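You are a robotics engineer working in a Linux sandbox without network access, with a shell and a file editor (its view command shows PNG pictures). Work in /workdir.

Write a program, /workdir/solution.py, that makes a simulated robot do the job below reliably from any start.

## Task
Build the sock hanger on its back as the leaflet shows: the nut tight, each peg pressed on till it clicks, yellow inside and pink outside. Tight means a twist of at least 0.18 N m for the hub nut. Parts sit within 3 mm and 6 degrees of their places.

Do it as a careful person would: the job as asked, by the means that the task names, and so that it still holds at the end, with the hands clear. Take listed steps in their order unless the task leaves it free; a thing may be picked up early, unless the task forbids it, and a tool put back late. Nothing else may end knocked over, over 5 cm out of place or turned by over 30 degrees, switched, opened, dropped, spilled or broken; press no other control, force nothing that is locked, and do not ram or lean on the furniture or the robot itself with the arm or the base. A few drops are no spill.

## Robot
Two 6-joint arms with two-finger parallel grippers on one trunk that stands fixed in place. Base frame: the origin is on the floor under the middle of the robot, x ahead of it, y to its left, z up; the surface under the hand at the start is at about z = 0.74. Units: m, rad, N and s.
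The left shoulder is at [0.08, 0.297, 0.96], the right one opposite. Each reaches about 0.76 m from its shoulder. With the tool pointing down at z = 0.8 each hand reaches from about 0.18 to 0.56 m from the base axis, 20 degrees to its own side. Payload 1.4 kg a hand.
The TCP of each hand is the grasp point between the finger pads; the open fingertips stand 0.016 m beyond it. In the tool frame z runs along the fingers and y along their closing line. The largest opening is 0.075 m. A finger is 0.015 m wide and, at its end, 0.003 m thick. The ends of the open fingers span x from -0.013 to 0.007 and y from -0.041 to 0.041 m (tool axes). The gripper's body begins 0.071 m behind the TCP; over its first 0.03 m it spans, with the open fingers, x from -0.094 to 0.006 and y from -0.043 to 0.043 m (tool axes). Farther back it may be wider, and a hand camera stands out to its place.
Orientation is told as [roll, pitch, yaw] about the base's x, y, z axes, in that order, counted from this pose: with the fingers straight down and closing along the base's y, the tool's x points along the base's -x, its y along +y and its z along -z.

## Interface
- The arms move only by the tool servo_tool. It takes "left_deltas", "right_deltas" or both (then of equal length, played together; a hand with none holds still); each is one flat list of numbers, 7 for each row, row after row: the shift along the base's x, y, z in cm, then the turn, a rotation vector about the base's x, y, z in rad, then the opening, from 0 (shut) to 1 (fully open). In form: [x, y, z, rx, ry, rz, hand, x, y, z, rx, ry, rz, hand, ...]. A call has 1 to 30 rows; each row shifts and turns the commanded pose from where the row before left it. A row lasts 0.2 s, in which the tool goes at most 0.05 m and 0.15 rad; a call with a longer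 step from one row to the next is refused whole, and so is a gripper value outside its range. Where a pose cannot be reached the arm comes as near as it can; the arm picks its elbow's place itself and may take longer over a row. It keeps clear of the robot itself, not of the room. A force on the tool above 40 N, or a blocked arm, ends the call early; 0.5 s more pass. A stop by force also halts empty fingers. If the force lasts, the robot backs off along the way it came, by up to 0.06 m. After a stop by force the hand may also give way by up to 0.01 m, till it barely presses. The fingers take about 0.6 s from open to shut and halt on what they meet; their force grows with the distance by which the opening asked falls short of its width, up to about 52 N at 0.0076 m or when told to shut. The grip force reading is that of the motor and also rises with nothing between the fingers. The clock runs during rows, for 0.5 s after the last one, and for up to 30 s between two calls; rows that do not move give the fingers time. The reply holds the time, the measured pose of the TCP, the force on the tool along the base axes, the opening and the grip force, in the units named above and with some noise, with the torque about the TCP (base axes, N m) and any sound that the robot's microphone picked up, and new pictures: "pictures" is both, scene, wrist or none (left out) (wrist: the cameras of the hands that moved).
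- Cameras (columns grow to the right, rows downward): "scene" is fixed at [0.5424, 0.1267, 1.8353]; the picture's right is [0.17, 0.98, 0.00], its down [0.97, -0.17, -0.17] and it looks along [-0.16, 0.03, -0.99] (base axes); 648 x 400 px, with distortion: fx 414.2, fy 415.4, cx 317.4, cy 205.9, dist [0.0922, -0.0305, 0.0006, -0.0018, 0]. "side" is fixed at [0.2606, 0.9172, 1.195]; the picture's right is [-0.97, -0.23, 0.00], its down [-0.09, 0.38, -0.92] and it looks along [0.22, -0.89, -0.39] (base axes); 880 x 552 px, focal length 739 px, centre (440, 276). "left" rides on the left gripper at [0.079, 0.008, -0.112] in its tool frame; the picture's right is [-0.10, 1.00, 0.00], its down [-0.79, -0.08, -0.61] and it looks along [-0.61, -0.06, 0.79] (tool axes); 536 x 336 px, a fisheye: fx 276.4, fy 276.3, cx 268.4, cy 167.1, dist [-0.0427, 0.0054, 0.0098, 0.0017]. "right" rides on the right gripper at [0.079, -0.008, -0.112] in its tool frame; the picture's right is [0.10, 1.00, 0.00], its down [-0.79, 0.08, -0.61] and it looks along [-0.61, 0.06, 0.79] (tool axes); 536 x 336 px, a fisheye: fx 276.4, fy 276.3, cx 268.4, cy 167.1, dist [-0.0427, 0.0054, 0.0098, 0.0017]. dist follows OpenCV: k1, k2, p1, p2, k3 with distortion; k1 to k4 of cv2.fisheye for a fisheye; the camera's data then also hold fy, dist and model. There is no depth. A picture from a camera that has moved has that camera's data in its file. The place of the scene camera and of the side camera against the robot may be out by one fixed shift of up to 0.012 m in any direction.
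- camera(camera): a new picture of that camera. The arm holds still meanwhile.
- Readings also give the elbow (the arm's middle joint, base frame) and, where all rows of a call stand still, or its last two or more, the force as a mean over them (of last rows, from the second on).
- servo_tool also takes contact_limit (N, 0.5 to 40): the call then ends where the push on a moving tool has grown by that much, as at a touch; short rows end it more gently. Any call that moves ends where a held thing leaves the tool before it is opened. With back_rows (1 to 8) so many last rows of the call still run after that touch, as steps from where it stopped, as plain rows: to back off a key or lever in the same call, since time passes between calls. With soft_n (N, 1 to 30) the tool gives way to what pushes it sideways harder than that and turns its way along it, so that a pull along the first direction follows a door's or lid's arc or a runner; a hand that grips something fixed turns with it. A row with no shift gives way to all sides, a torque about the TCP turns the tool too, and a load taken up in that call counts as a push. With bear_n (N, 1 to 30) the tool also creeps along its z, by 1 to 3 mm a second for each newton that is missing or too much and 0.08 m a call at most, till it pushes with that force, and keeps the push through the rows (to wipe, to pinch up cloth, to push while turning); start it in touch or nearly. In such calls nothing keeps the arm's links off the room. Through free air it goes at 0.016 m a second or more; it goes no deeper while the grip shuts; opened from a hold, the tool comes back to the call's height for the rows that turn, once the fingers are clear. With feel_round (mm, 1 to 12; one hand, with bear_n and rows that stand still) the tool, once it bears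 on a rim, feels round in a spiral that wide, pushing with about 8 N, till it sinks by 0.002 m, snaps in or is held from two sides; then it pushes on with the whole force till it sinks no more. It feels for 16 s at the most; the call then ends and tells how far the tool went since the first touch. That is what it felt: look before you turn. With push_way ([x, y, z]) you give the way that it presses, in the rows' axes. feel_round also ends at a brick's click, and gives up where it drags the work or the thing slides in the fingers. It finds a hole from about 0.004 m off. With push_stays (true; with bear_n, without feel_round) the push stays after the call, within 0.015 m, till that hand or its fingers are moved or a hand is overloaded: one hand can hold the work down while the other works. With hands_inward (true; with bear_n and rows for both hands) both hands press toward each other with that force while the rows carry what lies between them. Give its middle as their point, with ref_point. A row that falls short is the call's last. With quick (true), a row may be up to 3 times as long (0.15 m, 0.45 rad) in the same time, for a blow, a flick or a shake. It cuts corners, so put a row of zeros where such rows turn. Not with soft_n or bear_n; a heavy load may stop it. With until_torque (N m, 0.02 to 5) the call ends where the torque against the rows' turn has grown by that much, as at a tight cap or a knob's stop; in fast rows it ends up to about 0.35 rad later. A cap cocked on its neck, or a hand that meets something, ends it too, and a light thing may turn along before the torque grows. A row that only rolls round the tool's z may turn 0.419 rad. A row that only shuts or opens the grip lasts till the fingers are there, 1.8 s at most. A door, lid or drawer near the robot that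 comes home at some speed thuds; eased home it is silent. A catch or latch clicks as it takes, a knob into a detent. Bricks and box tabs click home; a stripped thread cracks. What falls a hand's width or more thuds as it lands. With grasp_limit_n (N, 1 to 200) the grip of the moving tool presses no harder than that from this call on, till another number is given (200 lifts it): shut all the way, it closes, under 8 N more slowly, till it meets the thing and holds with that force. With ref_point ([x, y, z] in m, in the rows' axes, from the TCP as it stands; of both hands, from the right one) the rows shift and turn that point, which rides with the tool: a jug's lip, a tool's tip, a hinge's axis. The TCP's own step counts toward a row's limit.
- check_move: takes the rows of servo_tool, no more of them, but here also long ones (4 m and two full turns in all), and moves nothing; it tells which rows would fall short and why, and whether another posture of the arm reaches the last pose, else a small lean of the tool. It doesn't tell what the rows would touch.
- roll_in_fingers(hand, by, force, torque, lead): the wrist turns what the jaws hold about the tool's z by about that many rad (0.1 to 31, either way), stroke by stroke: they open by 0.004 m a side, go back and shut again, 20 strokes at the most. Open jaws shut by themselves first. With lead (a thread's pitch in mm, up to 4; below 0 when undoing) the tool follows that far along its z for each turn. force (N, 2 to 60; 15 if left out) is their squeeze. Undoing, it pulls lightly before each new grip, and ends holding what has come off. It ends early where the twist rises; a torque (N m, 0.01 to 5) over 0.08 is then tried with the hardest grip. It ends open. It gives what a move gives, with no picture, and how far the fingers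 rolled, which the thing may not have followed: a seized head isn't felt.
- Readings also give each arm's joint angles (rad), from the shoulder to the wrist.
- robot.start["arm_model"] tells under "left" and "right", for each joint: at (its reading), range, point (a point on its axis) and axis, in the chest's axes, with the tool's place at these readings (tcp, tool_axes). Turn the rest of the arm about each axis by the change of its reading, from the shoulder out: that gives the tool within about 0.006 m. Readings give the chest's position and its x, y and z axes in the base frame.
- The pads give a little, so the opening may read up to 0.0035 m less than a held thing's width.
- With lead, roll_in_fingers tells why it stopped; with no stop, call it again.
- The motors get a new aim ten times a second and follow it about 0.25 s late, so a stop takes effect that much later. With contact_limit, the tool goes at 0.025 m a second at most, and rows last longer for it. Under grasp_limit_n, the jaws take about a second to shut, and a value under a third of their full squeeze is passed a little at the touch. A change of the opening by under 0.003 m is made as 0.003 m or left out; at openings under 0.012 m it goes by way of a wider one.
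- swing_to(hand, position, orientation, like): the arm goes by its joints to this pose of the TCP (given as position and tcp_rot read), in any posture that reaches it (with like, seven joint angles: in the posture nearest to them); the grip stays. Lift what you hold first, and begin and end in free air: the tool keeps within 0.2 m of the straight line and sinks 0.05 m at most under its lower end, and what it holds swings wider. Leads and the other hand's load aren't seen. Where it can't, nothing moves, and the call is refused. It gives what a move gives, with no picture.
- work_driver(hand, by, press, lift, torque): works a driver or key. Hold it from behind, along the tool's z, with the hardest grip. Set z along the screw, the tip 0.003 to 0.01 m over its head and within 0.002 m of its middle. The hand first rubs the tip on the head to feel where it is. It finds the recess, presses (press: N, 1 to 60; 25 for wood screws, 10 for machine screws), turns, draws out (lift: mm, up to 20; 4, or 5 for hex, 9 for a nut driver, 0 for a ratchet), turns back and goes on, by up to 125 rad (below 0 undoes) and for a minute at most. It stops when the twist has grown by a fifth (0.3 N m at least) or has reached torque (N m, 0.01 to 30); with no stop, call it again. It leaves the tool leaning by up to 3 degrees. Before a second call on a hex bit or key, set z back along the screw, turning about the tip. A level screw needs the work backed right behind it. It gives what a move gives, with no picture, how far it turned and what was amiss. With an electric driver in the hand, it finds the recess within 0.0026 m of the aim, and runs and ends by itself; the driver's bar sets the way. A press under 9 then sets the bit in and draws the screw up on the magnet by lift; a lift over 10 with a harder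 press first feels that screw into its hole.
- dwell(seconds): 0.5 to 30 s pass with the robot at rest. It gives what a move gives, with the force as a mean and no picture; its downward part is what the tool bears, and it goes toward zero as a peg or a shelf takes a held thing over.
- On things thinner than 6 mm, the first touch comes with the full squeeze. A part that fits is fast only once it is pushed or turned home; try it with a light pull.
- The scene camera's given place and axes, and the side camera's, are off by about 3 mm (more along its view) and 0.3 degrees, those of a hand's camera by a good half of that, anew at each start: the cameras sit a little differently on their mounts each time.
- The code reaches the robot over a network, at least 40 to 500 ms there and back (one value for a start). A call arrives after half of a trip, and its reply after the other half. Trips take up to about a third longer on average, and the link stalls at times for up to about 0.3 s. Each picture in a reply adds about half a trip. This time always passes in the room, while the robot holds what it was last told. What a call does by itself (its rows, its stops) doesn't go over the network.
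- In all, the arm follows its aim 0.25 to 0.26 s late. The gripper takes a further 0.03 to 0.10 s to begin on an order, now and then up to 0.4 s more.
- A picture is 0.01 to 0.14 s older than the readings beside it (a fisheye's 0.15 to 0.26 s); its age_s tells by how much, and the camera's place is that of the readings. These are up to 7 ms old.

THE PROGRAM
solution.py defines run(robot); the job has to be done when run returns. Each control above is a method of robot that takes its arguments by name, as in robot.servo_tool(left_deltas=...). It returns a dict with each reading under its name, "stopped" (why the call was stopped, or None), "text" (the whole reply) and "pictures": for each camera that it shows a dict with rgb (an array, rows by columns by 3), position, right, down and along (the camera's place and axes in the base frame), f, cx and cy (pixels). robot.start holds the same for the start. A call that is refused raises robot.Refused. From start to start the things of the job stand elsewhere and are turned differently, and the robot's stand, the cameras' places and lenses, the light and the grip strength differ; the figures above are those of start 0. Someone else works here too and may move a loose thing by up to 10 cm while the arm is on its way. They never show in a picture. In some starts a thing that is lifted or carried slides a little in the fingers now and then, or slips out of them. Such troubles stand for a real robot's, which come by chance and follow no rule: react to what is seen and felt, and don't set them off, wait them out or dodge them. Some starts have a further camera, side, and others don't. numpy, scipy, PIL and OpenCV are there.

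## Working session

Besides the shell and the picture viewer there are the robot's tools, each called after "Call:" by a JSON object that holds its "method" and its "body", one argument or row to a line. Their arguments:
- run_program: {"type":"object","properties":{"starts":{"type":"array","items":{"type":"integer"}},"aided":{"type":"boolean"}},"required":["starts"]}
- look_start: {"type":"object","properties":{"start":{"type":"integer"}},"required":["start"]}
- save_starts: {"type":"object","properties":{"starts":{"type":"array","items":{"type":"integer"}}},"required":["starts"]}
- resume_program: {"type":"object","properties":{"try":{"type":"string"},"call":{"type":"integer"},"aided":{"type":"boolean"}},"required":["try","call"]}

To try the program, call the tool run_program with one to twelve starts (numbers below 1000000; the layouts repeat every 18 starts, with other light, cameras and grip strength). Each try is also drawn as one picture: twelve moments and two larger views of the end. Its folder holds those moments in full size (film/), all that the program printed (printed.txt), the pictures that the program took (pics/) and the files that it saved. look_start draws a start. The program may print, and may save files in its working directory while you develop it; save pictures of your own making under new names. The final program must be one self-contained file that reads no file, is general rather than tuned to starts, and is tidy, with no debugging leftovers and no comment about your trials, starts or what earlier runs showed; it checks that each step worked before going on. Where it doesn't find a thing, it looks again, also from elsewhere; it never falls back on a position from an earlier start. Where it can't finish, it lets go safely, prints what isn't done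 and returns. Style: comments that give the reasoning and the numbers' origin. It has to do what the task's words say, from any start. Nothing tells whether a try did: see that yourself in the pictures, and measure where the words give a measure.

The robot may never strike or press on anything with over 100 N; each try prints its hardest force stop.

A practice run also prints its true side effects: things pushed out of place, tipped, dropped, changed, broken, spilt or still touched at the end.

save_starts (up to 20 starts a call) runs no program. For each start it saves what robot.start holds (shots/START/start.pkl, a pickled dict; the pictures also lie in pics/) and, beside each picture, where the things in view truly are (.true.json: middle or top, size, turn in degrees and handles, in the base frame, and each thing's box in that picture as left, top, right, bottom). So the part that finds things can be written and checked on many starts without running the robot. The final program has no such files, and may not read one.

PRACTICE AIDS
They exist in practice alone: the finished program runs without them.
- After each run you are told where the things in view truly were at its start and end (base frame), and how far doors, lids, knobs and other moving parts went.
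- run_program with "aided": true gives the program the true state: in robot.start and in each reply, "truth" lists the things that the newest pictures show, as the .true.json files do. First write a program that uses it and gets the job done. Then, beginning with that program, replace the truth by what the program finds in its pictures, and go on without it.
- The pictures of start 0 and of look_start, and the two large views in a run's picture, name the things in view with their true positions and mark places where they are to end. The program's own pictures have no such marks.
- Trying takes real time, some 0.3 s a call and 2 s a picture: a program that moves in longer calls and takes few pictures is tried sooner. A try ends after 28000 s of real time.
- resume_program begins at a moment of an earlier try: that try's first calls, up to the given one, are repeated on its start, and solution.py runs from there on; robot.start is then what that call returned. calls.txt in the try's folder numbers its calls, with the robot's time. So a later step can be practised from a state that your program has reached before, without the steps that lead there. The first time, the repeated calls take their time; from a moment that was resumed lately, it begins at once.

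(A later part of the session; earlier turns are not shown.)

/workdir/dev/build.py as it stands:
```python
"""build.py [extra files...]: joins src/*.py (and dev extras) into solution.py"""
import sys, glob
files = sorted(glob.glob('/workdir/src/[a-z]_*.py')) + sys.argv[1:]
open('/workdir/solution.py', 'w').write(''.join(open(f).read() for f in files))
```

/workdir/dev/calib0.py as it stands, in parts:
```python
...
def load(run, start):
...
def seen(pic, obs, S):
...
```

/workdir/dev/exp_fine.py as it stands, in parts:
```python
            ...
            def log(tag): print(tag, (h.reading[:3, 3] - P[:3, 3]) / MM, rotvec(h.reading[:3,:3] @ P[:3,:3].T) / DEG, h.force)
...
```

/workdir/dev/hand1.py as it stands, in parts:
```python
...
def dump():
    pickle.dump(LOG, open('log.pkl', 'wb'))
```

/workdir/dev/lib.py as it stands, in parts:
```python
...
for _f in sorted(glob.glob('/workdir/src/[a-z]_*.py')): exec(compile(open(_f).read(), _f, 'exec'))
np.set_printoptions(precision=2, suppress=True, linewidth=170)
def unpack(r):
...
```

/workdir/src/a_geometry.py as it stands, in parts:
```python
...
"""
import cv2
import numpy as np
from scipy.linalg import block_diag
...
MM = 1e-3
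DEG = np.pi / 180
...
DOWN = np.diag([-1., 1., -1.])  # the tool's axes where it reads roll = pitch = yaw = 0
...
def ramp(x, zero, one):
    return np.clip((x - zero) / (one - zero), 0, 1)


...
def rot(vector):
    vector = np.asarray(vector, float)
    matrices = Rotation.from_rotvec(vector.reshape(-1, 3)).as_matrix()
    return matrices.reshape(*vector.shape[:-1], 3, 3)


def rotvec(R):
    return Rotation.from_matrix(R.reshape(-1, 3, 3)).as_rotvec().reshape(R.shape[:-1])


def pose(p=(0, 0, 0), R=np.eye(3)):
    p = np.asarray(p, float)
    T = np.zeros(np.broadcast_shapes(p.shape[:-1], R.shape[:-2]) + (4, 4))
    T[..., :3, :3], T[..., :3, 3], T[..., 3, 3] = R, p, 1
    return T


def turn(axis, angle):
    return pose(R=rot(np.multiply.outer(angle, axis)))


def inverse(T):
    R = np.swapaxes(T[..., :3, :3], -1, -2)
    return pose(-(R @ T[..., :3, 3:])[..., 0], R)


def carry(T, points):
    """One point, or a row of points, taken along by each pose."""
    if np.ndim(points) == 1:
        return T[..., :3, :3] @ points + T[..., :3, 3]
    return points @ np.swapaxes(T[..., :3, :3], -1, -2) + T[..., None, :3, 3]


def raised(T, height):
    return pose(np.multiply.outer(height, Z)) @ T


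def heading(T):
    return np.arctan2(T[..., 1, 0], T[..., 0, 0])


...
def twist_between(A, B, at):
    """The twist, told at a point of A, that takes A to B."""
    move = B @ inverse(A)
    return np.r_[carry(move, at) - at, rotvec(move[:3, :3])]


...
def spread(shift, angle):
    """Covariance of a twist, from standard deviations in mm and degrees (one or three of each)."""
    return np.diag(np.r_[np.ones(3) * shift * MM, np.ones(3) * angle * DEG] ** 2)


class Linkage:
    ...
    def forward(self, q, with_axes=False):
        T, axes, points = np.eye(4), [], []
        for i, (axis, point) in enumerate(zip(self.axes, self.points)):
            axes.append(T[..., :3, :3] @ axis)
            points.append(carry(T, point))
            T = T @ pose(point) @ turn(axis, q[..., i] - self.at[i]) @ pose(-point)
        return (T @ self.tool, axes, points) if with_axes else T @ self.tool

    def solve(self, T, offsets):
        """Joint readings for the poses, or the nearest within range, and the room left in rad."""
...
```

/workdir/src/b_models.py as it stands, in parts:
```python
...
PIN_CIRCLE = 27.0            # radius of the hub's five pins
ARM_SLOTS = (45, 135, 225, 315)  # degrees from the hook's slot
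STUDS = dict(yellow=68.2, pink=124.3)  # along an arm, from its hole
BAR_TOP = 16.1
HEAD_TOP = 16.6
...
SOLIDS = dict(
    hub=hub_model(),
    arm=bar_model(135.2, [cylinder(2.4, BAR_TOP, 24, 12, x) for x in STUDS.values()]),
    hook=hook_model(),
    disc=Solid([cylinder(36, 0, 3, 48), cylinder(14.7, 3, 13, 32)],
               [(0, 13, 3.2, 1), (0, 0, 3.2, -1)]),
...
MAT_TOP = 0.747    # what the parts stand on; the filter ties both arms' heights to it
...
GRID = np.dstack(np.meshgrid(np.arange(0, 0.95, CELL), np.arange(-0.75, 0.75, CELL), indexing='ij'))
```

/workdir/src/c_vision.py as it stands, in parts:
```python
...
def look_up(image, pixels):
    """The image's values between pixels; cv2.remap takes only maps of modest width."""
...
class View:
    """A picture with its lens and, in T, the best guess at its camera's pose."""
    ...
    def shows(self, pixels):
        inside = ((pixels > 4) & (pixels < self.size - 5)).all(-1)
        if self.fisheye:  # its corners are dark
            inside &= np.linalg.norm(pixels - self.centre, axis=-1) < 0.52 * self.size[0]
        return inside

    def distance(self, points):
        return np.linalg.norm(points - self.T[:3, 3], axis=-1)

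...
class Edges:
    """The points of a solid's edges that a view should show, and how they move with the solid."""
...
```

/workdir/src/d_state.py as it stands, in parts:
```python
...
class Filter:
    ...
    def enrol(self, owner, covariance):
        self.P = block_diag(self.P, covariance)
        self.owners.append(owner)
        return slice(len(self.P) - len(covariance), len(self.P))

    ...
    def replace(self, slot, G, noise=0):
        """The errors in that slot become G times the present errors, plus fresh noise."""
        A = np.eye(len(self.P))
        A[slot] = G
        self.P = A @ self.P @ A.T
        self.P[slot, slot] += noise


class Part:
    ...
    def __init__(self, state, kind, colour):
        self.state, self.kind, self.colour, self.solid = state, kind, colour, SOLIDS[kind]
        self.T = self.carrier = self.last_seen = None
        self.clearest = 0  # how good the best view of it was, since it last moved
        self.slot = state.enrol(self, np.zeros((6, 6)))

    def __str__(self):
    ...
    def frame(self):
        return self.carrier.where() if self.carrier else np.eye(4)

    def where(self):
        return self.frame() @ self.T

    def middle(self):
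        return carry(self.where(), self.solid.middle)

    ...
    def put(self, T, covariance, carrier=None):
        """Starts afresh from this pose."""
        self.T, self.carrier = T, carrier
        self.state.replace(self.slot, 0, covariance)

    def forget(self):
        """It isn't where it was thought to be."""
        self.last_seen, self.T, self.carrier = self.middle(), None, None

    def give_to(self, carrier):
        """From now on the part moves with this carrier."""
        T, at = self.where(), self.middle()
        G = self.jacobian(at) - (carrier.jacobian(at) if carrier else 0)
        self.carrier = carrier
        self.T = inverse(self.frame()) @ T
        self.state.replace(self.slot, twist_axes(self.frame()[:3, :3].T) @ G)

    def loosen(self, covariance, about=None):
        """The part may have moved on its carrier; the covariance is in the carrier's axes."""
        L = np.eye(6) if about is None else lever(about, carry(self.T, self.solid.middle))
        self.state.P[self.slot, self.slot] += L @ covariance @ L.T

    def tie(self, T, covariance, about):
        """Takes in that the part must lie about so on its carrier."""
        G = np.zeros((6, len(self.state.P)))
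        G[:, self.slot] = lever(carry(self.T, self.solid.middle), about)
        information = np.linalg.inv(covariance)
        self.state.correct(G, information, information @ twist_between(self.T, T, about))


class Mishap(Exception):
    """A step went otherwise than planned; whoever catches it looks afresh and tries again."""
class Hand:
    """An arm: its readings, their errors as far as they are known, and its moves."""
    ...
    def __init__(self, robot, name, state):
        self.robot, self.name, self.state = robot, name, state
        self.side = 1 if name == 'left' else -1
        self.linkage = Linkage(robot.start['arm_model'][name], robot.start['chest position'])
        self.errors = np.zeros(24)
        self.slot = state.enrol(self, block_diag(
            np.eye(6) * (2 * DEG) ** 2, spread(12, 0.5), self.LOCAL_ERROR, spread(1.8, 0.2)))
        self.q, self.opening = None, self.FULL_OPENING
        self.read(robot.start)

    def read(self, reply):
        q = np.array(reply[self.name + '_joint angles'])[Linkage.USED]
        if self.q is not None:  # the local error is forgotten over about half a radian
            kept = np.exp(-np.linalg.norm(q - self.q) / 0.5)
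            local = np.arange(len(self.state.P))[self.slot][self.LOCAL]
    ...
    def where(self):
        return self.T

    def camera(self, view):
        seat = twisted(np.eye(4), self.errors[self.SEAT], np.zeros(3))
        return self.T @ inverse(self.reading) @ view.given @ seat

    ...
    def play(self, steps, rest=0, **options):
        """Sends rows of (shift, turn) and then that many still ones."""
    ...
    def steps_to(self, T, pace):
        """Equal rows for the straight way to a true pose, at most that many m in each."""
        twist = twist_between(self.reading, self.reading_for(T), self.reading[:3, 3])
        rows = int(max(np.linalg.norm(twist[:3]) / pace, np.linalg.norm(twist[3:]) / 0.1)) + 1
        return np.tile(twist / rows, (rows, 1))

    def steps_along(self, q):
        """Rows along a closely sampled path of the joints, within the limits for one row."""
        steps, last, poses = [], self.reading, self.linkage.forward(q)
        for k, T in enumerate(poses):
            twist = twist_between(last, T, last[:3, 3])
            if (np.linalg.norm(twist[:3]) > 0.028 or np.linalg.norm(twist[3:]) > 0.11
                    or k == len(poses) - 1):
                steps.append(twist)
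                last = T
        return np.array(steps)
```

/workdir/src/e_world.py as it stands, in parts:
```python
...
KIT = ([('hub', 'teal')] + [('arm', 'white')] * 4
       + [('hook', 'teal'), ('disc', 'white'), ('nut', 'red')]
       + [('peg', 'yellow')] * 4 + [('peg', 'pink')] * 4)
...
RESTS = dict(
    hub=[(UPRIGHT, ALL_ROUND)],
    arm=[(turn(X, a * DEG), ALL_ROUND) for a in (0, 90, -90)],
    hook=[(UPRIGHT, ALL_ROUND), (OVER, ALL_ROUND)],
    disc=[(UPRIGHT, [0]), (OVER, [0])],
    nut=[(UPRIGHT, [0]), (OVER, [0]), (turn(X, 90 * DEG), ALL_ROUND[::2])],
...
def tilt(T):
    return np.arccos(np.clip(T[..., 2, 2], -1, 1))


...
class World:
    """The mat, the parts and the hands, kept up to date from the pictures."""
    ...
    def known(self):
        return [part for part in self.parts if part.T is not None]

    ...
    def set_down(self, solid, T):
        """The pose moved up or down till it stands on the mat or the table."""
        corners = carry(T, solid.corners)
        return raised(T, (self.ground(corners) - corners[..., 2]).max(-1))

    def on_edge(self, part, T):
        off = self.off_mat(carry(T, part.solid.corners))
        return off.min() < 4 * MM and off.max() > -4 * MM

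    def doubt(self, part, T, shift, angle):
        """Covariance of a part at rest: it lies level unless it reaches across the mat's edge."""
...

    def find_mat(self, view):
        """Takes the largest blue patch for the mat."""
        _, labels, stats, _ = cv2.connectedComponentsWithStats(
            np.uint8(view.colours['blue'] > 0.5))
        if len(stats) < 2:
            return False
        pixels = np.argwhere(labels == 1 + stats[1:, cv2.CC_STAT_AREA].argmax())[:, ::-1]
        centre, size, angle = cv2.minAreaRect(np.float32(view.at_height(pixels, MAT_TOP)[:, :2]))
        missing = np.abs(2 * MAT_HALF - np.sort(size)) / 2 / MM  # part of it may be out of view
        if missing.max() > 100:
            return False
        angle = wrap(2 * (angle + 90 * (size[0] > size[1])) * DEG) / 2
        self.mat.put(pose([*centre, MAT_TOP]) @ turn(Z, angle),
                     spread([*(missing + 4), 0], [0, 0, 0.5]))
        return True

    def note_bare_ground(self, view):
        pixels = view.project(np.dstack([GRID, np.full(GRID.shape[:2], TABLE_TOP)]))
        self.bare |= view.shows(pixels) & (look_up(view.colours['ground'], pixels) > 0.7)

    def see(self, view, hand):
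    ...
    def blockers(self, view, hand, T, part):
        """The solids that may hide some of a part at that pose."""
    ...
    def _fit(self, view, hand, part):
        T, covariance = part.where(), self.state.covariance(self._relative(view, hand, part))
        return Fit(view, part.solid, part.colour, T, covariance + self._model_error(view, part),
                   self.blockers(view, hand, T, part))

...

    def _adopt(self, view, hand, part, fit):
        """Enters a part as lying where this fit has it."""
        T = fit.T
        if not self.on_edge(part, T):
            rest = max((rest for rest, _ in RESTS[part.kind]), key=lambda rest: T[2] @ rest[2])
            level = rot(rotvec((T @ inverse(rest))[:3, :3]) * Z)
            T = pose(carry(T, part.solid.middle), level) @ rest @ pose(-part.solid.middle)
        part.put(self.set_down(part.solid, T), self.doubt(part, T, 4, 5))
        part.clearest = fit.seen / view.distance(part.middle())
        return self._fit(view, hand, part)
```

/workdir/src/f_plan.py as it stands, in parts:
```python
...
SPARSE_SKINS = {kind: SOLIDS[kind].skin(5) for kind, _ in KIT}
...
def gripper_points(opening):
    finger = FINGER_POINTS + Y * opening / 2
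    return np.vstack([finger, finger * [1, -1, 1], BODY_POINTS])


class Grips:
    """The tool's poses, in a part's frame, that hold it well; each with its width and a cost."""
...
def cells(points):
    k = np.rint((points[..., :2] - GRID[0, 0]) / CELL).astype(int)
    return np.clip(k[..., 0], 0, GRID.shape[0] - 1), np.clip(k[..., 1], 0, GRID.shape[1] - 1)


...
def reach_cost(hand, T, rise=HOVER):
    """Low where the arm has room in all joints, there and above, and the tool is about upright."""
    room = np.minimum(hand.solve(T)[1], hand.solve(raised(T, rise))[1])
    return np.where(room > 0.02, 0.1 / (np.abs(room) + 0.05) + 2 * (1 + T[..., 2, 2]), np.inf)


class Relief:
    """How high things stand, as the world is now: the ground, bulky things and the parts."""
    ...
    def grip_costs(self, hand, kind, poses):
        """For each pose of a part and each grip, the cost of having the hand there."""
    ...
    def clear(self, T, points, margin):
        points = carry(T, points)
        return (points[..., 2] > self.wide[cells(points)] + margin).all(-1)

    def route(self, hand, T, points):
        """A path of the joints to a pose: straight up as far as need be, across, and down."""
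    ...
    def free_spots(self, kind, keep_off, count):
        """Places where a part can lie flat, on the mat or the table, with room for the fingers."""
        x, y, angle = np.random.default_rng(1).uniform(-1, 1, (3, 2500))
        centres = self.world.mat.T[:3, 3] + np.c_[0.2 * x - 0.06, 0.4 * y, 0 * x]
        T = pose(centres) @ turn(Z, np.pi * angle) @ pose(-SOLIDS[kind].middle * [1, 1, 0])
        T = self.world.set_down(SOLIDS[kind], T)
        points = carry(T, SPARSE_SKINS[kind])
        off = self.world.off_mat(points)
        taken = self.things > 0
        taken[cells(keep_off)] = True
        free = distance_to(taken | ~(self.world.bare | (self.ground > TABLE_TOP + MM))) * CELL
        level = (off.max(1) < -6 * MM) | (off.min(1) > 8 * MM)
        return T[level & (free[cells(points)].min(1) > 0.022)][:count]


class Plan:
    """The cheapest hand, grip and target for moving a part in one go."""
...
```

```bash
cd /workdir && python - <<'E'
s=open('src/d_state.py').read()
s=s.replace('''        self.slot = state.enrol(self, np.zeros((6, 6)))
''','''        self.spoilt = defaultdict(float)  # for each hand, extra costs of grips that have failed
        self.slot = state.enrol(self, np.zeros((6, 6)))
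''')
s=s.replace('''        self.read(robot.start)
''','''        self.read(robot.start)
        # It waits at the side, out of the other arm's way and the scene camera's view. Its home,
        # high over the near edge of the table, is a way round anything on the table.
        self.parked = pose([0.26, 0.58 * self.side, 1.0], rot(0.95 * self.side * Z) @ DOWN)
        self.home = self.solve(pose([0.3, 0.28 * self.side, 1.0], DOWN))[0]
''')
a=s.index('    def steps_along')
s=s[:a]+'''    def steps_along(self, *paths):
        """Rows along closely sampled paths of the joints, within the limits for one row."""
        steps, last = [], self.linkage.forward(self.q)
        for path in paths:
            for k, T in enumerate(self.linkage.forward(path)):
                twist = twist_between(last, T, last[:3, 3])
                share = max(np.linalg.norm(twist[:3]) / 0.03, np.linalg.norm(twist[3:]) / 0.11)
                if share > (1 if k < len(path) - 1 else 0.1):
                    rows = int(share / 1.3) + 1
                    steps += [twist / rows] * rows
                    last = T
        return np.array(steps)
'''
open('src/d_state.py','w').write(s)
s=open('src/a_geometry.py').read()
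s=s.replace('import cv2\n','from collections import defaultdict\n\nimport cv2\n')
open('src/a_geometry.py','w').write(s)
E
cat > src/g_skills.py <<'E'


# -------------------------------------------------------------------- looking, taking and putting

class Worker:
    """What the hands can do with any part."""
    CLOSE_LOOK = 0.21  # from here the longest part just fits in above the fingers

    def __init__(self, robot):
        self.robot, self.world = robot, World(robot)
        self.hands, self.active = self.world.hands, None

    def held(self, hand):
        return next((part for part in self.world.known() if part.carrier is hand), None)

    def move(self, hand, steps, rest=0, **options):
        """Plays rows that should meet nothing unforeseen."""
        reply = hand.play(steps, rest, **options)
        self.check_grip(hand)
        if reply['stopped']:
            raise Mishap(f'the {hand.name} arm was stopped: {reply["stopped"]}')
        return reply

    def check_grip(self, hand):
        part = self.held(hand)
        if part and hand.width < 7 * MM:  # the thinnest grip reads 10 mm
            part.forget()
            raise Mishap(f'the {part} slipped out')

    def settle(self, hand, T, within=2 * MM, at=np.zeros(3), pace=0.015, tries=5):
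        """Goes straight to a pose, then corrects till that point of the tool is near enough.

        The joints stick and then jump by about 1 mm, so full corrections would overshoot.
        """
        for k in range(tries):
            miss = np.linalg.norm(carry(T, at) - carry(hand.T, at))
            if miss < within and np.linalg.norm(rotvec(T[:3, :3] @ hand.T[:3, :3].T)) < DEG:
                return
            self.move(hand, hand.steps_to(T, pace) * (1 if miss > 2.5 * MM else 0.6))
        if np.linalg.norm(carry(T, at) - carry(hand.T, at)) > within + 4 * MM:
            raise Mishap(f'the {hand.name} arm falls short')

    def go(self, hand, T):
        """Goes through free air to a pose, with the other arm out of the way."""
        if self.active not in (None, hand):
            self.park()
        self.active, part = hand, self.held(hand)
        points = gripper_points(max(hand.opening, hand.width))
        if part:
            points = np.vstack([points, carry(part.T, SPARSE_SKINS[part.kind])])
        self.move(hand, hand.steps_along(*Relief(self.world).route(hand, T, points)), rest=1)

    def park(self):
        if self.active:
            self.go(self.active, self.active.parked)
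        self.active = None

    def look(self, hand):
        reply = self.robot.camera(camera=hand.name)
        hand.read(reply)
        self.check_grip(hand)
        return self.world.see(View(reply['pictures'][hand.name]), hand)

    def look_at(self, spot, distance, hands=None, yaw=0):
        """Looks at a spot from about that far, if a free hand can get there."""
        # 17 degrees off the tool's axis is the middle of what the fingers leave of the picture.
        ahead = np.array([0.079, 0, -0.112]) + distance * (rot(-17 * DEG * Y) @ Z)
        yaws, leans = np.meshgrid(np.arange(-1.2, 1.21, 0.2), np.arange(-0.15, 0.7, 0.1))
        T = (pose(spot) @ turn(Z, yaws.ravel()) @ turn(-Y, leans.ravel()) @ pose(R=DOWN)
             @ pose(-ahead))
        relief, points = Relief(self.world), gripper_points(Hand.FULL_OPENING)
        wish = np.where(relief.clear(T, points, 0.015), 0.5 * np.abs(yaws.ravel() - yaw), np.inf)
        options = [(reach_cost(hand, T, 0) + wish + 0.3 * (hand is not self.active), hand)
                   for hand in hands or self.hands if not self.held(hand)]
        costs, hand = min(options, key=lambda option: option[0].min())
        if np.isfinite(costs.min()):
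            hand.opening = Hand.FULL_OPENING
            self.go(hand, T[costs.argmin()])
            self.look(hand)

    def survey(self):
        """Finds the mat from overhead, then lets each hand look over its half of it.

        Seeing the same things from several sides also shows each arm's errors.
        """
        for hand in self.hands:  # they start well above the table
            path = np.linspace(hand.q, hand.solve(hand.parked)[0], 150)
            self.move(hand, hand.steps_along(path))
        for _ in range(3):
            view = View(self.robot.camera(camera='scene')['pictures']['scene'])
            if self.world.find_mat(view):
                break
        else:
            raise Mishap('the mat is not to be seen')
        self.world.note_bare_ground(view)
        for hand in self.hands:
            for x, y, yaw in ((-0.08, 0.3, 0.2), (0.1, 0.33, 0.3), (0.1, 0.1, -0.55), (-0.11, 0.1, 0)):
                self.look_at(self.world.mat.T[:3, 3] + [x, y * hand.side, 0], 0.31, [hand],
                             yaw * hand.side)

    def find_missing(self):
        """Looks all over the table, first where they were last seen, till all parts are known."""
        spots = [self.world.mat.T[:3, 3] + [x, y, 0] for x in (-0.18, -0.06, 0.06, 0.18)
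                 for y in np.arange(-0.4, 0.41, 0.16)]
        for yaw in (0, 0.7, -0.7):
            left, tried = list(spots), set()
            while left:
                part = next((part for part in self.world.parts if part.T is None), None)
                if part is None:
                    return
                if part.last_seen is not None and part not in tried:
                    tried.add(part)
                    spot = np.r_[part.last_seen[:2], MAT_TOP]
                else:
                    spot = left.pop(int(np.argmax([self._promise(part, spot) for spot in left])))
                self.look_at(spot, 0.27, yaw=yaw)
        raise Mishap(f'the {part} is not to be found')

    def _promise(self, part, spot):
        """How much there is round a spot that is neither bare ground nor a known thing."""
        strange = ~self.world.bare & (Relief(self.world).wide < MAT_TOP + MM)
        near = np.linalg.norm(GRID - spot[:2], axis=2) < 0.1
        away = 0 if part.last_seen is None else np.linalg.norm(spot - part.last_seen)
        return min(strange[near].mean(), 0.05) - 0.2 * away

    def inspect(self, part):
        """Makes sure from close by how a part lies."""
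        for yaw in (0, 0.7):
            if part.T is not None and part.clearest < 0.8 / self.CLOSE_LOOK:
                self.look_at(part.middle(), self.CLOSE_LOOK, yaw=yaw)

    def take(self, plan):
        """Picks a part up. Returns False, with nothing touched, if it turns out to lie otherwise."""
        hand, part = plan.hand, plan.part
        planned, hand.opening = part.where() @ plan.grip, Hand.FULL_OPENING
        self.go(hand, raised(planned, HOVER))
        for height in (0.018, 0):  # a look from each level, since the part may be moved meanwhile
            fit = self.look(hand).get(part)
            if part.T is None:
                return False
            T = part.where() @ plan.grip
            change = twist_between(planned, T, planned[:3, 3])
            if np.linalg.norm(change[:3]) > 0.012 or np.linalg.norm(change[3:]) > 15 * DEG:
                return False
            if height and not fit.good:
                part.clearest = 0
                raise Mishap(f'the {part} is not clearly seen')
            hand.opening = plan.width + Grips.ROOM
            self.settle(hand, raised(T, height), 1.2 * MM)
        hand.opening = 0
        self.move(hand, [], rest=1)
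        if abs(hand.width + MM - plan.width) > 3 * MM:  # the pads give by about 1 mm
            part.clearest = 0
            raise Mishap(f'the fingers shut to {hand.width / MM:.0f} mm on the {part}')
        # The fingers centre the part and turn its faces to theirs; the rest stays as it was seen.
        part.give_to(hand)
        part.loosen(spread([0.5, 2, 0.5], [2, 1, 3]), np.zeros(3))
        part.tie(inverse(plan.grip), spread([10, 0.4, 10], [1, 20, 1]), np.zeros(3))
        self.settle(hand, raised(hand.T, 0.025), 6 * MM, pace=0.01)
        return True

    def look_at_load(self, part):
        """Looks at a held part, which may have slid in the fingers, and at what is below it."""
        hand = part.carrier
        for slide in (1, 3, 6):
            part.loosen(spread([slide, 0.1, slide], [0.2, 1.5 * slide, 0.2]), np.zeros(3))
            fits = self.look(hand)
            if fits[part].good:
                return fits
        raise Mishap(f'the {part} is not clearly seen in the fingers')

    def let_go(self, hand, carrier=None):
        """Opens just wide enough to clear the part, and draws up."""
        part = self.held(hand)
        if part:
            part.give_to(carrier)
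            part.loosen(spread(1, 1.5))
        hand.opening = min(hand.width + 12 * MM, Hand.FULL_OPENING)
        hand.play([], rest=2)
        self.settle(hand, raised(hand.T, 0.04), 0.01)

    def put_down(self, part, target):
        """Lays a held part on the mat or the table."""
        hand = part.carrier
        self.go(hand, raised(target, HOVER) @ inverse(part.T))
        self.look_at_load(part)
        self.settle(hand, raised(target, 6 * MM) @ inverse(part.T), 1.5 * MM)
        self.move(hand, hand.steps_to(raised(target, -MM) @ inverse(part.T), 4 * MM))
        self.let_go(hand)
        self.world.lay(part, 2, 3)
        hand.opening = Hand.FULL_OPENING
        self.move(hand, [], rest=2)
        self.look(hand)
E
python - <<'E'
s=open('/workdir/src/e_world.py').read()
a=s.index('    def _adopt')
s=s[:a]+'''    def _adopt(self, view, hand, part, fit):
        part.T = fit.T
        self.lay(part, 4, 5)
        part.clearest = fit.seen / view.distance(part.middle())
        return self._fit(view, hand, part)
'''
s=s.replace('''    def find_mat(self''','''    def lay(self, part, shift, angle):
        """Enters a loose part as having come to rest about where it is."""
        T = part.T
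        if not self.on_edge(part, T):
            rest = max((rest for rest, _ in RESTS[part.kind]), key=lambda rest: T[2, :3] @ rest[2, :3])
            level = rot(rotvec((T @ inverse(rest))[:3, :3]) * Z)
            T = pose(part.middle(), level) @ rest @ pose(-part.solid.middle)
        part.put(self.set_down(part.solid, T), self.doubt(part, T, shift, angle))

    def find_mat(self''')
open('/workdir/src/e_world.py','w').write(s)
E
cat > src/h_job.py <<'E'


# ----------------------------------------------------------------------------------- the job

# Where each kind of part ends up on the hub, and how far above that it begins to engage.
ON_HUB = dict(
    arm=turn(Z, np.array(ARM_SLOTS) * DEG) @ pose(PIN_CIRCLE * MM * X),
    hook=pose([PIN_CIRCLE * MM * X]),
    disc=pose([HEAD_TOP * MM * Z]),
    nut=pose([(HEAD_TOP + 13) * MM * Z]))
ON_ARM = {colour: pose(np.array([x, 0, BAR_TOP]) * MM) for colour, x in STUDS.items()}
ENTRY = dict(arm=10.2 * MM, hook=10.2 * MM, disc=21.9 * MM, nut=8.9 * MM, peg=7.9 * MM)

# The whole hanger, in the hub's frame.
HANGER = np.vstack([SPARSE_SKINS['hub']] + [carry(T, SPARSE_SKINS[kind]) for kind in ('arm', 'hook')
                                            for T in ON_HUB[kind]])


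class Job(Worker):
    """The leaflet's steps."""

    def __init__(self, robot):
        super().__init__(robot)
        self.hub, self.station = self.world.parts[0], None

    def loose(self, kind=None, colour=None):
        return [part for part in self.world.known() if part.carrier is None
                and kind in (None, part.kind) and colour in (None, part.colour)]

    def choose_station(self):
        """The place for the hub at which the hands best reach the nut and all the studs.

        The arms lie diagonally, so that the mat is under each stud when its peg is pressed on.
        """
        x, y, quarter = (a.ravel() for a in np.meshgrid(
            (-0.022, 0, 0.022), np.arange(-0.12, 0.121, 0.02), range(4), indexing='ij'))
        stations = self.world.mat.T @ pose(np.c_[x, y, 0 * x]) @ turn(Z, quarter * np.pi / 2)

        def costs(kind, start, targets):
            grips, targets = GRIPS[kind], targets[..., None, :, :] @ SPINS[kind]
            return np.min([(reach_cost(hand, start @ grips.T) + grips.cost + reach_cost(
                hand, targets[..., None, :, :] @ grips.T)).min((-1, -2)) for hand in self.hands], 0)

        # Studs and nut lie the same whichever way the hook points.
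        total = []
        for T in stations[::4]:
            turning = T @ ON_HUB['nut'] @ SPINS['nut'] @ pose(0.02 * Z, DOWN)
            cost = min(np.sort(reach_cost(hand, turning))[3] for hand in self.hands)
            cost = min(3 * cost, 40)
            for colour, stud in ON_ARM.items():
                table = np.array([costs('peg', peg.where(), T @ ON_HUB['arm'] @ stud)
                                  for peg in self.loose('peg', colour)]).clip(0, 15)
                cost += 0.5 * table[linear_sum_assignment(table)].sum()
            total += [cost] * 4
        total += costs('hub', self.hub.where(), stations).clip(0, 5)
        total += costs('hook', self.loose('hook')[0].where(), stations @ ON_HUB['hook']).clip(0, 4)
        outline = cKDTree(HANGER[:, :2])
        for part in self.loose():
            points = carry(inverse(stations) @ part.where(), SPARSE_SKINS[part.kind][::3])
            gap = outline.query(points[..., :2])[0].min(1)
            if part.kind == 'peg':  # it stays on its holder pin till its turn comes
                total += 50 * ramp(gap, 0.05, 0.015) ** 2
            elif part is not self.hub:
                total += 0.7 * (gap < 0.015)
        self.station = stations[total.argmin()]

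    def in_the_way(self, part, target):
        """The loose parts that lie where this one, or the fingers round it, are to go."""
        outline = cKDTree(carry(target, SPARSE_SKINS[part.kind])[:, :2])
        return [other for other in self.loose() if other not in (part, self.hub) and other.kind != 'peg'
                and outline.query(carry(other.where(), SPARSE_SKINS[other.kind])[:, :2])[0].min() < 0.016]

    def move_aside(self, part, targets=None):
        """Lays a part down outside the hanger's place; if targets are given, handy for those."""
        relief, grips = Relief(self.world, part), GRIPS[part.kind]
        spots = relief.free_spots(part.kind, carry(self.station, HANGER), 70)
        costs = 2 * np.linalg.norm(carry(spots, part.solid.middle) - part.middle(), axis=1)
        if targets is not None:
            costs += np.min([(relief.grip_costs(hand, part.kind, spots) + grips.cost
                              + relief.grip_costs(hand, part.kind, targets).min(0)).min(1)
                             for hand in self.hands], 0).clip(0, 20)
        plan = Plan(relief, part, spots, costs)
        if not np.isfinite(plan.cost):
            raise Mishap(f'the {part} is out of reach')
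        if self.take(plan):
            self.put_down(part, plan.target)

    def fetch(self, part, target):
        """One move toward having the part in a hand that can take it to the target.

        Returns the plan once it is held; before that the way is cleared, or the part is laid
        down where it can be taken in a better grip.
        """
        blocking = self.in_the_way(part, target)
        moving = blocking[0] if blocking else part
        self.inspect(moving)
        if len(self.world.known()) < len(KIT):
            return None
        if blocking:
            return self.move_aside(moving)
        targets = target @ SPINS[part.kind]
        plan = Plan(Relief(self.world, part), part, targets)
        if plan.cost > 6:
            return self.move_aside(part, targets)
        return plan if self.take(plan) else None

    def place_hub(self):
        if self.station is None:
            self.choose_station()
        miss = twist_between(self.hub.where(), self.station, self.hub.middle())
        if np.linalg.norm(miss[:2]) < 8 * MM and abs(miss[5]) < 4 * DEG:
            return True
        plan = self.fetch(self.hub, self.station)
        if plan:
            self.put_down(self.hub, plan.target)
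        return False

    def free_seats(self, kind, colour):
        """Each free place for such a part, as (carrier, pose on it)."""
        parts = self.world.known()
        seats = ([(arm, ON_ARM[colour]) for arm in parts if arm.kind == 'arm'] if kind == 'peg'
                 else [(self.hub, T) for T in ON_HUB[kind]])
        return [(carrier, T) for carrier, T in seats if not any(
            part.carrier is carrier and part.kind == kind
            and np.linalg.norm((part.T - T)[:2, 3]) < 0.015 for part in parts)]

    def choose(self, kind, colour):
        """Shares the loose parts out among the free seats, and takes the easiest pair."""
        parts, seats = self.loose(kind, colour), self.free_seats(kind, colour)
        table, blocked = np.zeros((2, len(parts), len(seats)))
        for i, part in enumerate(parts):
            relief = Relief(self.world, part)
            for j, (carrier, T) in enumerate(seats):
                table[i, j] = min(Plan(relief, part, carrier.where() @ T @ SPINS[kind]).cost, 8)
                blocked[i, j] = len(self.in_the_way(part, carrier.where() @ T))
        i, j = min(zip(*linear_sum_assignment(table)), key=lambda ij: table[ij] + 9 * blocked[ij])
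        return parts[i], seats[j]

    def mount_next(self, kind, colour):
        """One move toward having all such parts on. Returns whether they are."""
        if not self.loose(kind, colour):
            return True
        part, (carrier, seat) = self.choose(kind, colour)
        plan = self.fetch(part, carrier.where() @ seat)
        if plan:
            self.mount(part, carrier, seat @ SPINS[kind][plan.index])
        return False

    def mount(self, part, carrier, seat):
        hand = part.carrier

        def tool(height):
            return raised(carrier.where() @ seat, height) @ inverse(part.T)

        self.go(hand, tool(HOVER))
        self.look_at_load(part)
        self.settle(hand, tool(ENTRY[part.kind] + 5 * MM), 1.5 * MM, part.T[:3, 3])
        self.look_at_load(part)
        raise Stop(part, carrier, seat)
E
cat > dev/rec.py <<'E'

import pickle, time, traceback, os
np.set_printoptions(precision=2, suppress=True, linewidth=170)
class Stop(Exception): pass
class Rec:
    """Dev: records all calls."""
    def __init__(s, robot):
        s.robot, s.start, s.Refused, s.log, s.base = robot, robot.start, robot.Refused, [], 0
        s.log.append(('start', {}, s.pack(robot.start))); s.last = robot.start
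    def pack(s, r):
        r = dict(r); r['pictures'] = {k: dict(v, rgb=cv2.imencode('.png', v['rgb'])[1].tobytes()) for k, v in r.get('pictures', {}).items()}
        return r
    def __getattr__(s, name):
        def call(**kw):
            r = getattr(s.robot, name)(**kw); s.log.append((name, kw, s.pack(r))); s.last = r; return r
        return call
    def n(s): return s.base + len(s.log) - 1
    def save(s): pickle.dump(s.log, open('log.pkl', 'wb'))
class _P(pickle.Pickler):
    def persistent_id(s, o):
        if isinstance(o, Rec): return ('robot',)
        if isinstance(o, Solid): return ('solid', [k for k, v in SOLIDS.items() if v is o][0])
        if isinstance(o, type) and globals().get(o.__name__) is o and o.__module__ == Rec.__module__: return ('class', o.__name__)
class _U(pickle.Unpickler):
    def persistent_load(s, p): return s.robot if p[0] == 'robot' else SOLIDS[p[1]] if p[0] == 'solid' else globals()[p[1]]
def snapshot(robot, obj):
    os.makedirs('snap', exist_ok=True)
    with open(f'snap/{robot.n()}.pkl', 'wb') as f: _P(f).dump((robot.last['t'], obj))
def restore(robot, path):
    u = _U(open(path, 'rb')); u.robot = robot; t, obj = u.load()
    if robot is not None:
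        robot.base = int(os.path.basename(path)[:-4])
        if abs(t - robot.start['t']) > 0.01: print('SNAPSHOT TIME', t, robot.start['t'])
    return obj
def overlay(w, view, hand, scale=2, parts=None):
    im = cv2.resize((255 * (view.rgb / 255) ** 0.8).astype(np.uint8), None, fx=scale, fy=scale, interpolation=cv2.INTER_CUBIC)
    for p in parts or w.known():
        e = Edges(view, p.solid, p.where(), w.blockers(view, hand, p.where(), p))
        for px, ol in zip(e.pixels, e.outline):
            cv2.circle(im, tuple(int(v) for v in ((px + 0.5) * scale - 0.5) * 16), 8, (255, 0, 0) if ol else (255, 120, 0), -1, cv2.LINE_AA, 4)
    return im
def instrument(robot):
    os.makedirs('ov', exist_ok=True)
    trace = open('trace.txt', 'w', buffering=1)
    def say(*a): print(f'[{robot.n()} t{robot.last["t"]:.0f}]', *a, file=trace)
    see = World.see
    def see2(w, view, hand):
        t0 = time.time(); fits = see(w, view, hand)
        cv2.imwrite(f'ov/{robot.n():04d}.jpg', overlay(w, view, hand)[..., ::-1])
        say('  see', hand.name, f'{time.time() - t0:.1f}s', ' '.join(f'{p.colour[0]}{p.kind}{"*" if p.carrier is hand else ""}:{f.seen:.1f}/{f.support:.2f}' for p, f in fits.items() if f.seen > 0), 'missing', [str(p) for p in w.parts if p.T is None])
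        return fits
    World.see = see2
    def wrapm(cls, name, desc):
        f = getattr(cls, name)
        def g(s, *a, **k):
            say(name, desc(s, *a, **k)); return f(s, *a, **k)
        setattr(cls, name, g)
    def pp(T): return f'{T[:3, 3] / MM} yaw {heading(T) / DEG:.0f} tilt {tilt(T) / DEG:.0f}'
    wrapm(Worker, 'take', lambda s, p: f'{p.part} {p.hand.name} cost {p.cost:.1f} at {pp(p.part.where())} lean {180 - tilt(p.grip) / DEG:.0f} w {p.width / MM:.0f} to {pp(p.target)}')
    wrapm(Worker, 'put_down', lambda s, p, T: f'{p} {pp(T)}')
    wrapm(Worker, 'look_at', lambda s, spot, d, *a, **k: f'{spot} {d}')
    return say
E
cat > dev/main1.py <<'E'

def run(robot):
    robot = Rec(robot); say = instrument(robot)
    job = Job(robot)
    try:
        job.survey()
        for step, args in ((job.place_hub, ()), (job.mount_next, ('arm', 'white'))):
            for k in range(8):
                snapshot(robot, job)
                job.find_missing()
                if step(*args): break
    except Stop as e:
        snapshot(robot, (job, *e.args)); print('stop at', robot.n())
    except Exception: traceback.print_exc(); snapshot(robot, job)
    finally: robot.save()
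E
sed -i '/^def overlay/,/^    return im/d' dev/lib.py
sed -i "s#^np.set_printoptions(precision=2, suppress=True, linewidth=170)#exec(compile(open('/workdir/dev/rec.py').read(), 'rec.py', 'exec'))#" dev/lib.py
cd dev && cat > t_plan.py <<'E'
from t_survey import *
for st in sys.argv[1:]:
    w = survey('007_start' + st); j = Job.__new__(Job); j.world = w; j.hands = w.hands; j.hub = w.parts[0]; j.active = None
    if len(w.known()) < 16: continue
    t0 = time.time(); j.choose_station(); print('station', j.station[:3, 3], heading(j.station) / DEG, w.mat.T[:3, 3], time.time() - t0)
    t0 = time.time(); r = Relief(w, j.hub); print('relief', time.time() - t0)
    p = Plan(r, j.hub, j.station[None]); print(p.cost, time.time() - t0, [str(x) for x in j.in_the_way(j.hub, j.station)])
    print(len(r.free_spots('arm', carry(j.station, HANGER), 700)), time.time() - t0)
    im = cv2.applyColorMap(np.uint8(np.clip((r.tight - 0.735) * 2500, 0, 255)), cv2.COLORMAP_JET); im[cells(carry(j.station, HANGER))] = 255; im[~w.bare] //= 2
    cv2.imwrite('/workdir/v/m1.png', cv2.resize(im[50:, 50:-50], None, fx=1.5, fy=1.5, interpolation=0))
E
python t_plan.py 0 | tail -5
```

```text
007_start0 | 17s | 16 | shift | [-3.15 -3.55  0.39]
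station [0.44 0.03 0.75] -0.033661571242687906 [0.46 0.09 0.75] 1.0347120761871338
relief 0.06852889060974121
0.28388236417403 0.08576774597167969 ['white arm']
22 0.18450450897216797
```

View /workdir/v/m1.png

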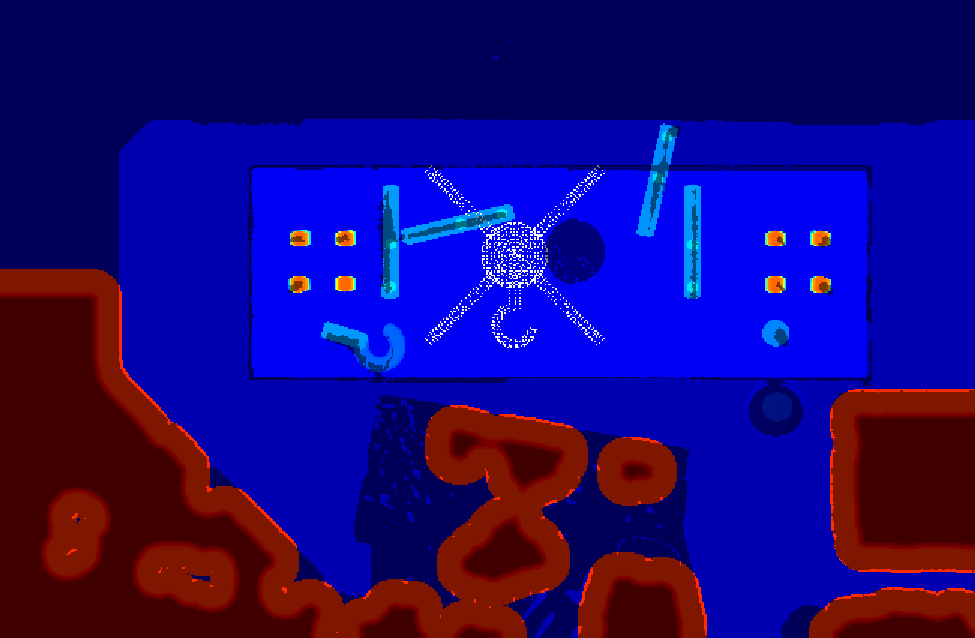

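```bash
cd /workdir && python - <<'E'
s=open('src/e_world.py').read()
s=s.replace('''        self.bare |= view.shows(pixels) & (look_up(view.colours['ground'], pixels) > 0.7)
''','''        bare = view.shows(pixels) & (look_up(view.colours['ground'], pixels) > 0.7)
        # The leaflet's drawings have specks of the same colours.
        self.bare |= cv2.morphologyEx(np.uint8(bare), cv2.MORPH_OPEN, np.ones((9, 9))) > 0
''')
open('src/e_world.py','w').write(s)
s=open('src/f_plan.py').read()
s=s.replace("(3, 2500))","(3, 12000))").replace("points = carry(T, SPARSE_SKINS[kind])\n        off","points = carry(T, SPARSE_SKINS[kind][::7])\n        off").replace("> 0.022)]","> 0.02)]")
s=s.replace('''        T = self.world.set_down(SOLIDS[kind], T)
''','').replace('''        return T[level & (free[cells(points)].min(1) > 0.02)][:count]
''','''        T = T[level & (free[cells(points)].min(1) > 0.02)][:count]
        return self.world.set_down(SOLIDS[kind], T)
''')
open('src/f_plan.py','w').write(s)
s=open('src/h_job.py').read()
s=s.replace("(-0.022, 0, 0.022)","(-0.018, 0, 0.018)").replace("< 8 * MM and abs(miss[5]) < 4 * DEG","< 6 * MM and abs(miss[5]) < 3 * DEG")
open('src/h_job.py','w').write(s)
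E
cd dev; python t_plan.py 0 | tail -2; cd ..; python dev/build.py dev/rec.py dev/main1.py
```

```text
0.28574475542915534 0.08082985877990723 ['white arm']
148 0.14966249465942383
```

Call:
{"method": "run_program", "body": {
  "starts": [0],
  "aided": true
}}

```text
start 0: the program crashed; ended at 6 s after 3 calls; force stops 0; side effects: none; picture: runs/009_start0/film.png
truly, at the start (base frame, m): hanger hub middle [0.435, 0.118, 0.766], turned -95.0 degrees; hanger arm middle [0.343, 0.228, 0.759], turned 167.0 degrees; hanger arm middle [0.424, 0.275, 0.759], turned 0.0 degrees; hanger arm middle [0.402, -0.036, 0.759], turned 103.0 degrees; hanger arm middle [0.424, -0.125, 0.759], turned 0.0 degrees; hanger hook middle [0.556, -0.16, 0.755], turned 73.0 degrees; clamp disc middle [0.647, 0.386, 0.746], turned -11.0 degrees; hub nut middle [0.544, 0.386, 0.754], turned -84.0 degrees; yellow hanger peg middle [0.42, 0.385, 0.78], turned -90.0 degrees; yellow hanger peg middle [0.48, 0.445, 0.78], turned -90.0 degrees; yellow hanger peg middle [0.42, -0.185, 0.78], turned -90.0 degrees; yellow hanger peg middle [0.48, -0.245, 0.78], turned -90.0 degrees; pink hanger peg middle [0.48, 0.385, 0.78], turned -90.0 degrees; pink hanger peg middle [0.42, 0.445, 0.78], turned -90.0 degrees; pink hanger peg middle [0.48, -0.185, 0.78], turned -90.0 degrees; pink hanger peg middle [0.42, -0.245, 0.78], turned -90.0 degrees
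truly, at the end (base frame, m): hanger hub middle [0.435, 0.118, 0.766], turned -95.0 degrees; hanger arm middle [0.343, 0.228, 0.759], turned 167.0 degrees; hanger arm middle [0.424, 0.275, 0.759], turned 0.0 degrees; hanger arm middle [0.402, -0.036, 0.759], turned 103.0 degrees; hanger arm middle [0.424, -0.125, 0.759], turned 0.0 degrees; hanger hook middle [0.556, -0.16, 0.755], turned 73.0 degrees; clamp disc middle [0.647, 0.386, 0.746], turned -11.0 degrees; hub nut middle [0.544, 0.386, 0.754], turned -84.0 degrees; yellow hanger peg middle [0.42, 0.385, 0.78], turned -90.0 degrees; yellow hanger peg middle [0.48, 0.445, 0.78], turned -90.0 degrees; yellow hanger peg middle [0.42, -0.185, 0.78], turned -90.0 degrees; yellow hanger peg middle [0.48, -0.245, 0.78], turned -90.0 degrees; pink hanger peg middle [0.48, 0.385, 0.78], turned -90.0 degrees; pink hanger peg middle [0.42, 0.445, 0.78], turned -90.0 degrees; pink hanger peg middle [0.48, -0.185, 0.78], turned -90.0 degrees; pink hanger peg middle [0.42, -0.245, 0.78], turned -90.0 degrees
Traceback (most recent call last):
  File "solution.py", line 1639, in run
    job.survey()
    ~~~~~~~~~~^^
  File "solution.py", line 1317, in survey
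    self.look_at(self.world.mat.T[:3, 3] + [x, y * hand.side, 0], 0.31, [hand],
    ~~~~~~~~~~~~^^^^^^^^^^^^^^^^^^^^^^^^^^^^^^^^^^^^^^^^^^^^^^^^^^^^^^^^^^^^^^^
  File "solution.py", line 1627, in g
    say(name, desc(s, *a, **k)); return f(s, *a, **k)
    ~~~^^^^^^^^^^^^^^^^^^^^^^^^
  File "solution.py", line 1616, in say
    def say(*a): print(f'[{robot.n()} t{robot.last["t"]:.0f}]', *a, file=trace)
                                        ~~~~~~~~~~^^^^^
KeyError: 't'
Traceback (most recent call last):
  File "solution.py", line 1639, in run
    job.survey()
    ~~~~~~~~~~^^
  File "solution.py", line 1317, in survey
    self.look_at(self.world.mat.T[:3, 3] + [x, y * hand.side, 0], 0.31, [hand],
    ~~~~~~~~~~~~^^^^^^^^^^^^^^^^^^^^^^^^^^^^^^^^^^^^^^^^^^^^^^^^^^^^^^^^^^^^^^^
  File "solution.py", line 1627, in g
    say(name, desc(s, *a, **k)); return f(s, *a, **k)
    ~~~^^^^^^^^^^^^^^^^^^^^^^^^
  File "solution.py", line 1616, in say
    def say(*a): print(f'[{robot.n()} t{robot.last["t"]:.0f}]', *a, file=trace)
                                        ~~~~~~~~~~^^^^^
KeyError: 't'

During handling of the above exception, another exception occurred:

Traceback (most recent call last):
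  File "solution.py", line 1647, in run
    except Exception: traceback.print_exc(); snapshot(robot, job)
                                             ~~~~~~~~^^^^^^^^^^^^
  File "solution.py", line 1599, in snapshot
    with open(f'snap/{robot.n()}.pkl', 'wb') as f: _P(f).dump((robot.last['t'], obj))
                                                               ~~~~~~~~~~^^^^^
KeyError: 't'
```

```bash
cd /workdir; cat runs/009_start0/trace.txt | cut -c1-220
```

```text
(no output)
```

```bash
cd /workdir && python - <<'E'
s=open('src/g_skills.py').read()
s=s.replace('''        reply = self.robot.camera(camera=hand.name)
        hand.read(reply)
        self.check_grip(hand)
''','''        reply = self.move(hand, [], rest=1, pictures='wrist')
''')
s=s.replace('''        self.move(hand, [], rest=2)
        self.look(hand)''','''        self.move(hand, [], rest=1)
        self.look(hand)''')
s=s.replace("route(hand, T, points)), rest=1)","route(hand, T, points)))")
open('src/g_skills.py','w').write(s)
s=open('dev/rec.py').read()
s=s.replace("s.last = r; return r","s.last = r if 't' in r else s.last; return r")
open('dev/rec.py','w').write(s)
E
python dev/build.py dev/rec.py dev/main1.py
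```

```text
(no output)
```

Call:
{"method": "run_program", "body": {
  "starts": [0],
  "aided": true
}}

```text
start 0: the program ran to its end; ended at 142 s after 78 calls; force stops 0; side effects: socks arm0 is still touched; picture: runs/010_start0/film.png
truly, at the start (base frame, m): hanger hub middle [0.435, 0.118, 0.766], turned -95.0 degrees; hanger arm middle [0.343, 0.228, 0.759], turned 167.0 degrees; hanger arm middle [0.424, 0.275, 0.759], turned 0.0 degrees; hanger arm middle [0.402, -0.036, 0.759], turned 103.0 degrees; hanger arm middle [0.424, -0.125, 0.759], turned 0.0 degrees; hanger hook middle [0.556, -0.16, 0.755], turned 73.0 degrees; clamp disc middle [0.647, 0.386, 0.746], turned -11.0 degrees; hub nut middle [0.544, 0.386, 0.754], turned -84.0 degrees; yellow hanger peg middle [0.42, 0.385, 0.78], turned -90.0 degrees; yellow hanger peg middle [0.48, 0.445, 0.78], turned -90.0 degrees; yellow hanger peg middle [0.42, -0.185, 0.78], turned -90.0 degrees; yellow hanger peg middle [0.48, -0.245, 0.78], turned -90.0 degrees; pink hanger peg middle [0.48, 0.385, 0.78], turned -90.0 degrees; pink hanger peg middle [0.42, 0.445, 0.78], turned -90.0 degrees; pink hanger peg middle [0.48, -0.185, 0.78], turned -90.0 degrees; pink hanger peg middle [0.42, -0.245, 0.78], turned -90.0 degrees
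truly, at the end (base frame, m): hanger hub middle [0.448, 0.037, 0.766], turned -90.0 degrees; hanger arm middle [0.381, 0.103, 0.774], turned 136.0 degrees; hanger arm middle [0.424, 0.275, 0.759], turned 0.0 degrees; hanger arm middle [0.418, -0.098, 0.759], turned 26.0 degrees; hanger arm middle [0.425, -0.128, 0.753], turned 16.0 degrees; hanger hook middle [0.556, -0.16, 0.755], turned 73.0 degrees; clamp disc middle [0.647, 0.386, 0.746], turned -11.0 degrees; hub nut middle [0.544, 0.386, 0.754], turned -84.0 degrees; yellow hanger peg middle [0.42, 0.385, 0.78], turned -90.0 degrees; yellow hanger peg middle [0.48, 0.445, 0.78], turned -90.0 degrees; yellow hanger peg middle [0.42, -0.185, 0.78], turned -90.0 degrees; yellow hanger peg middle [0.48, -0.245, 0.78], turned -90.0 degrees; pink hanger peg middle [0.48, 0.385, 0.78], turned -90.0 degrees; pink hanger peg middle [0.42, 0.445, 0.78], turned -90.0 degrees; pink hanger peg middle [0.48, -0.185, 0.78], turned -90.0 degrees; pink hanger peg middle [0.42, -0.245, 0.78], turned -90.0 degrees
stop at 78
```

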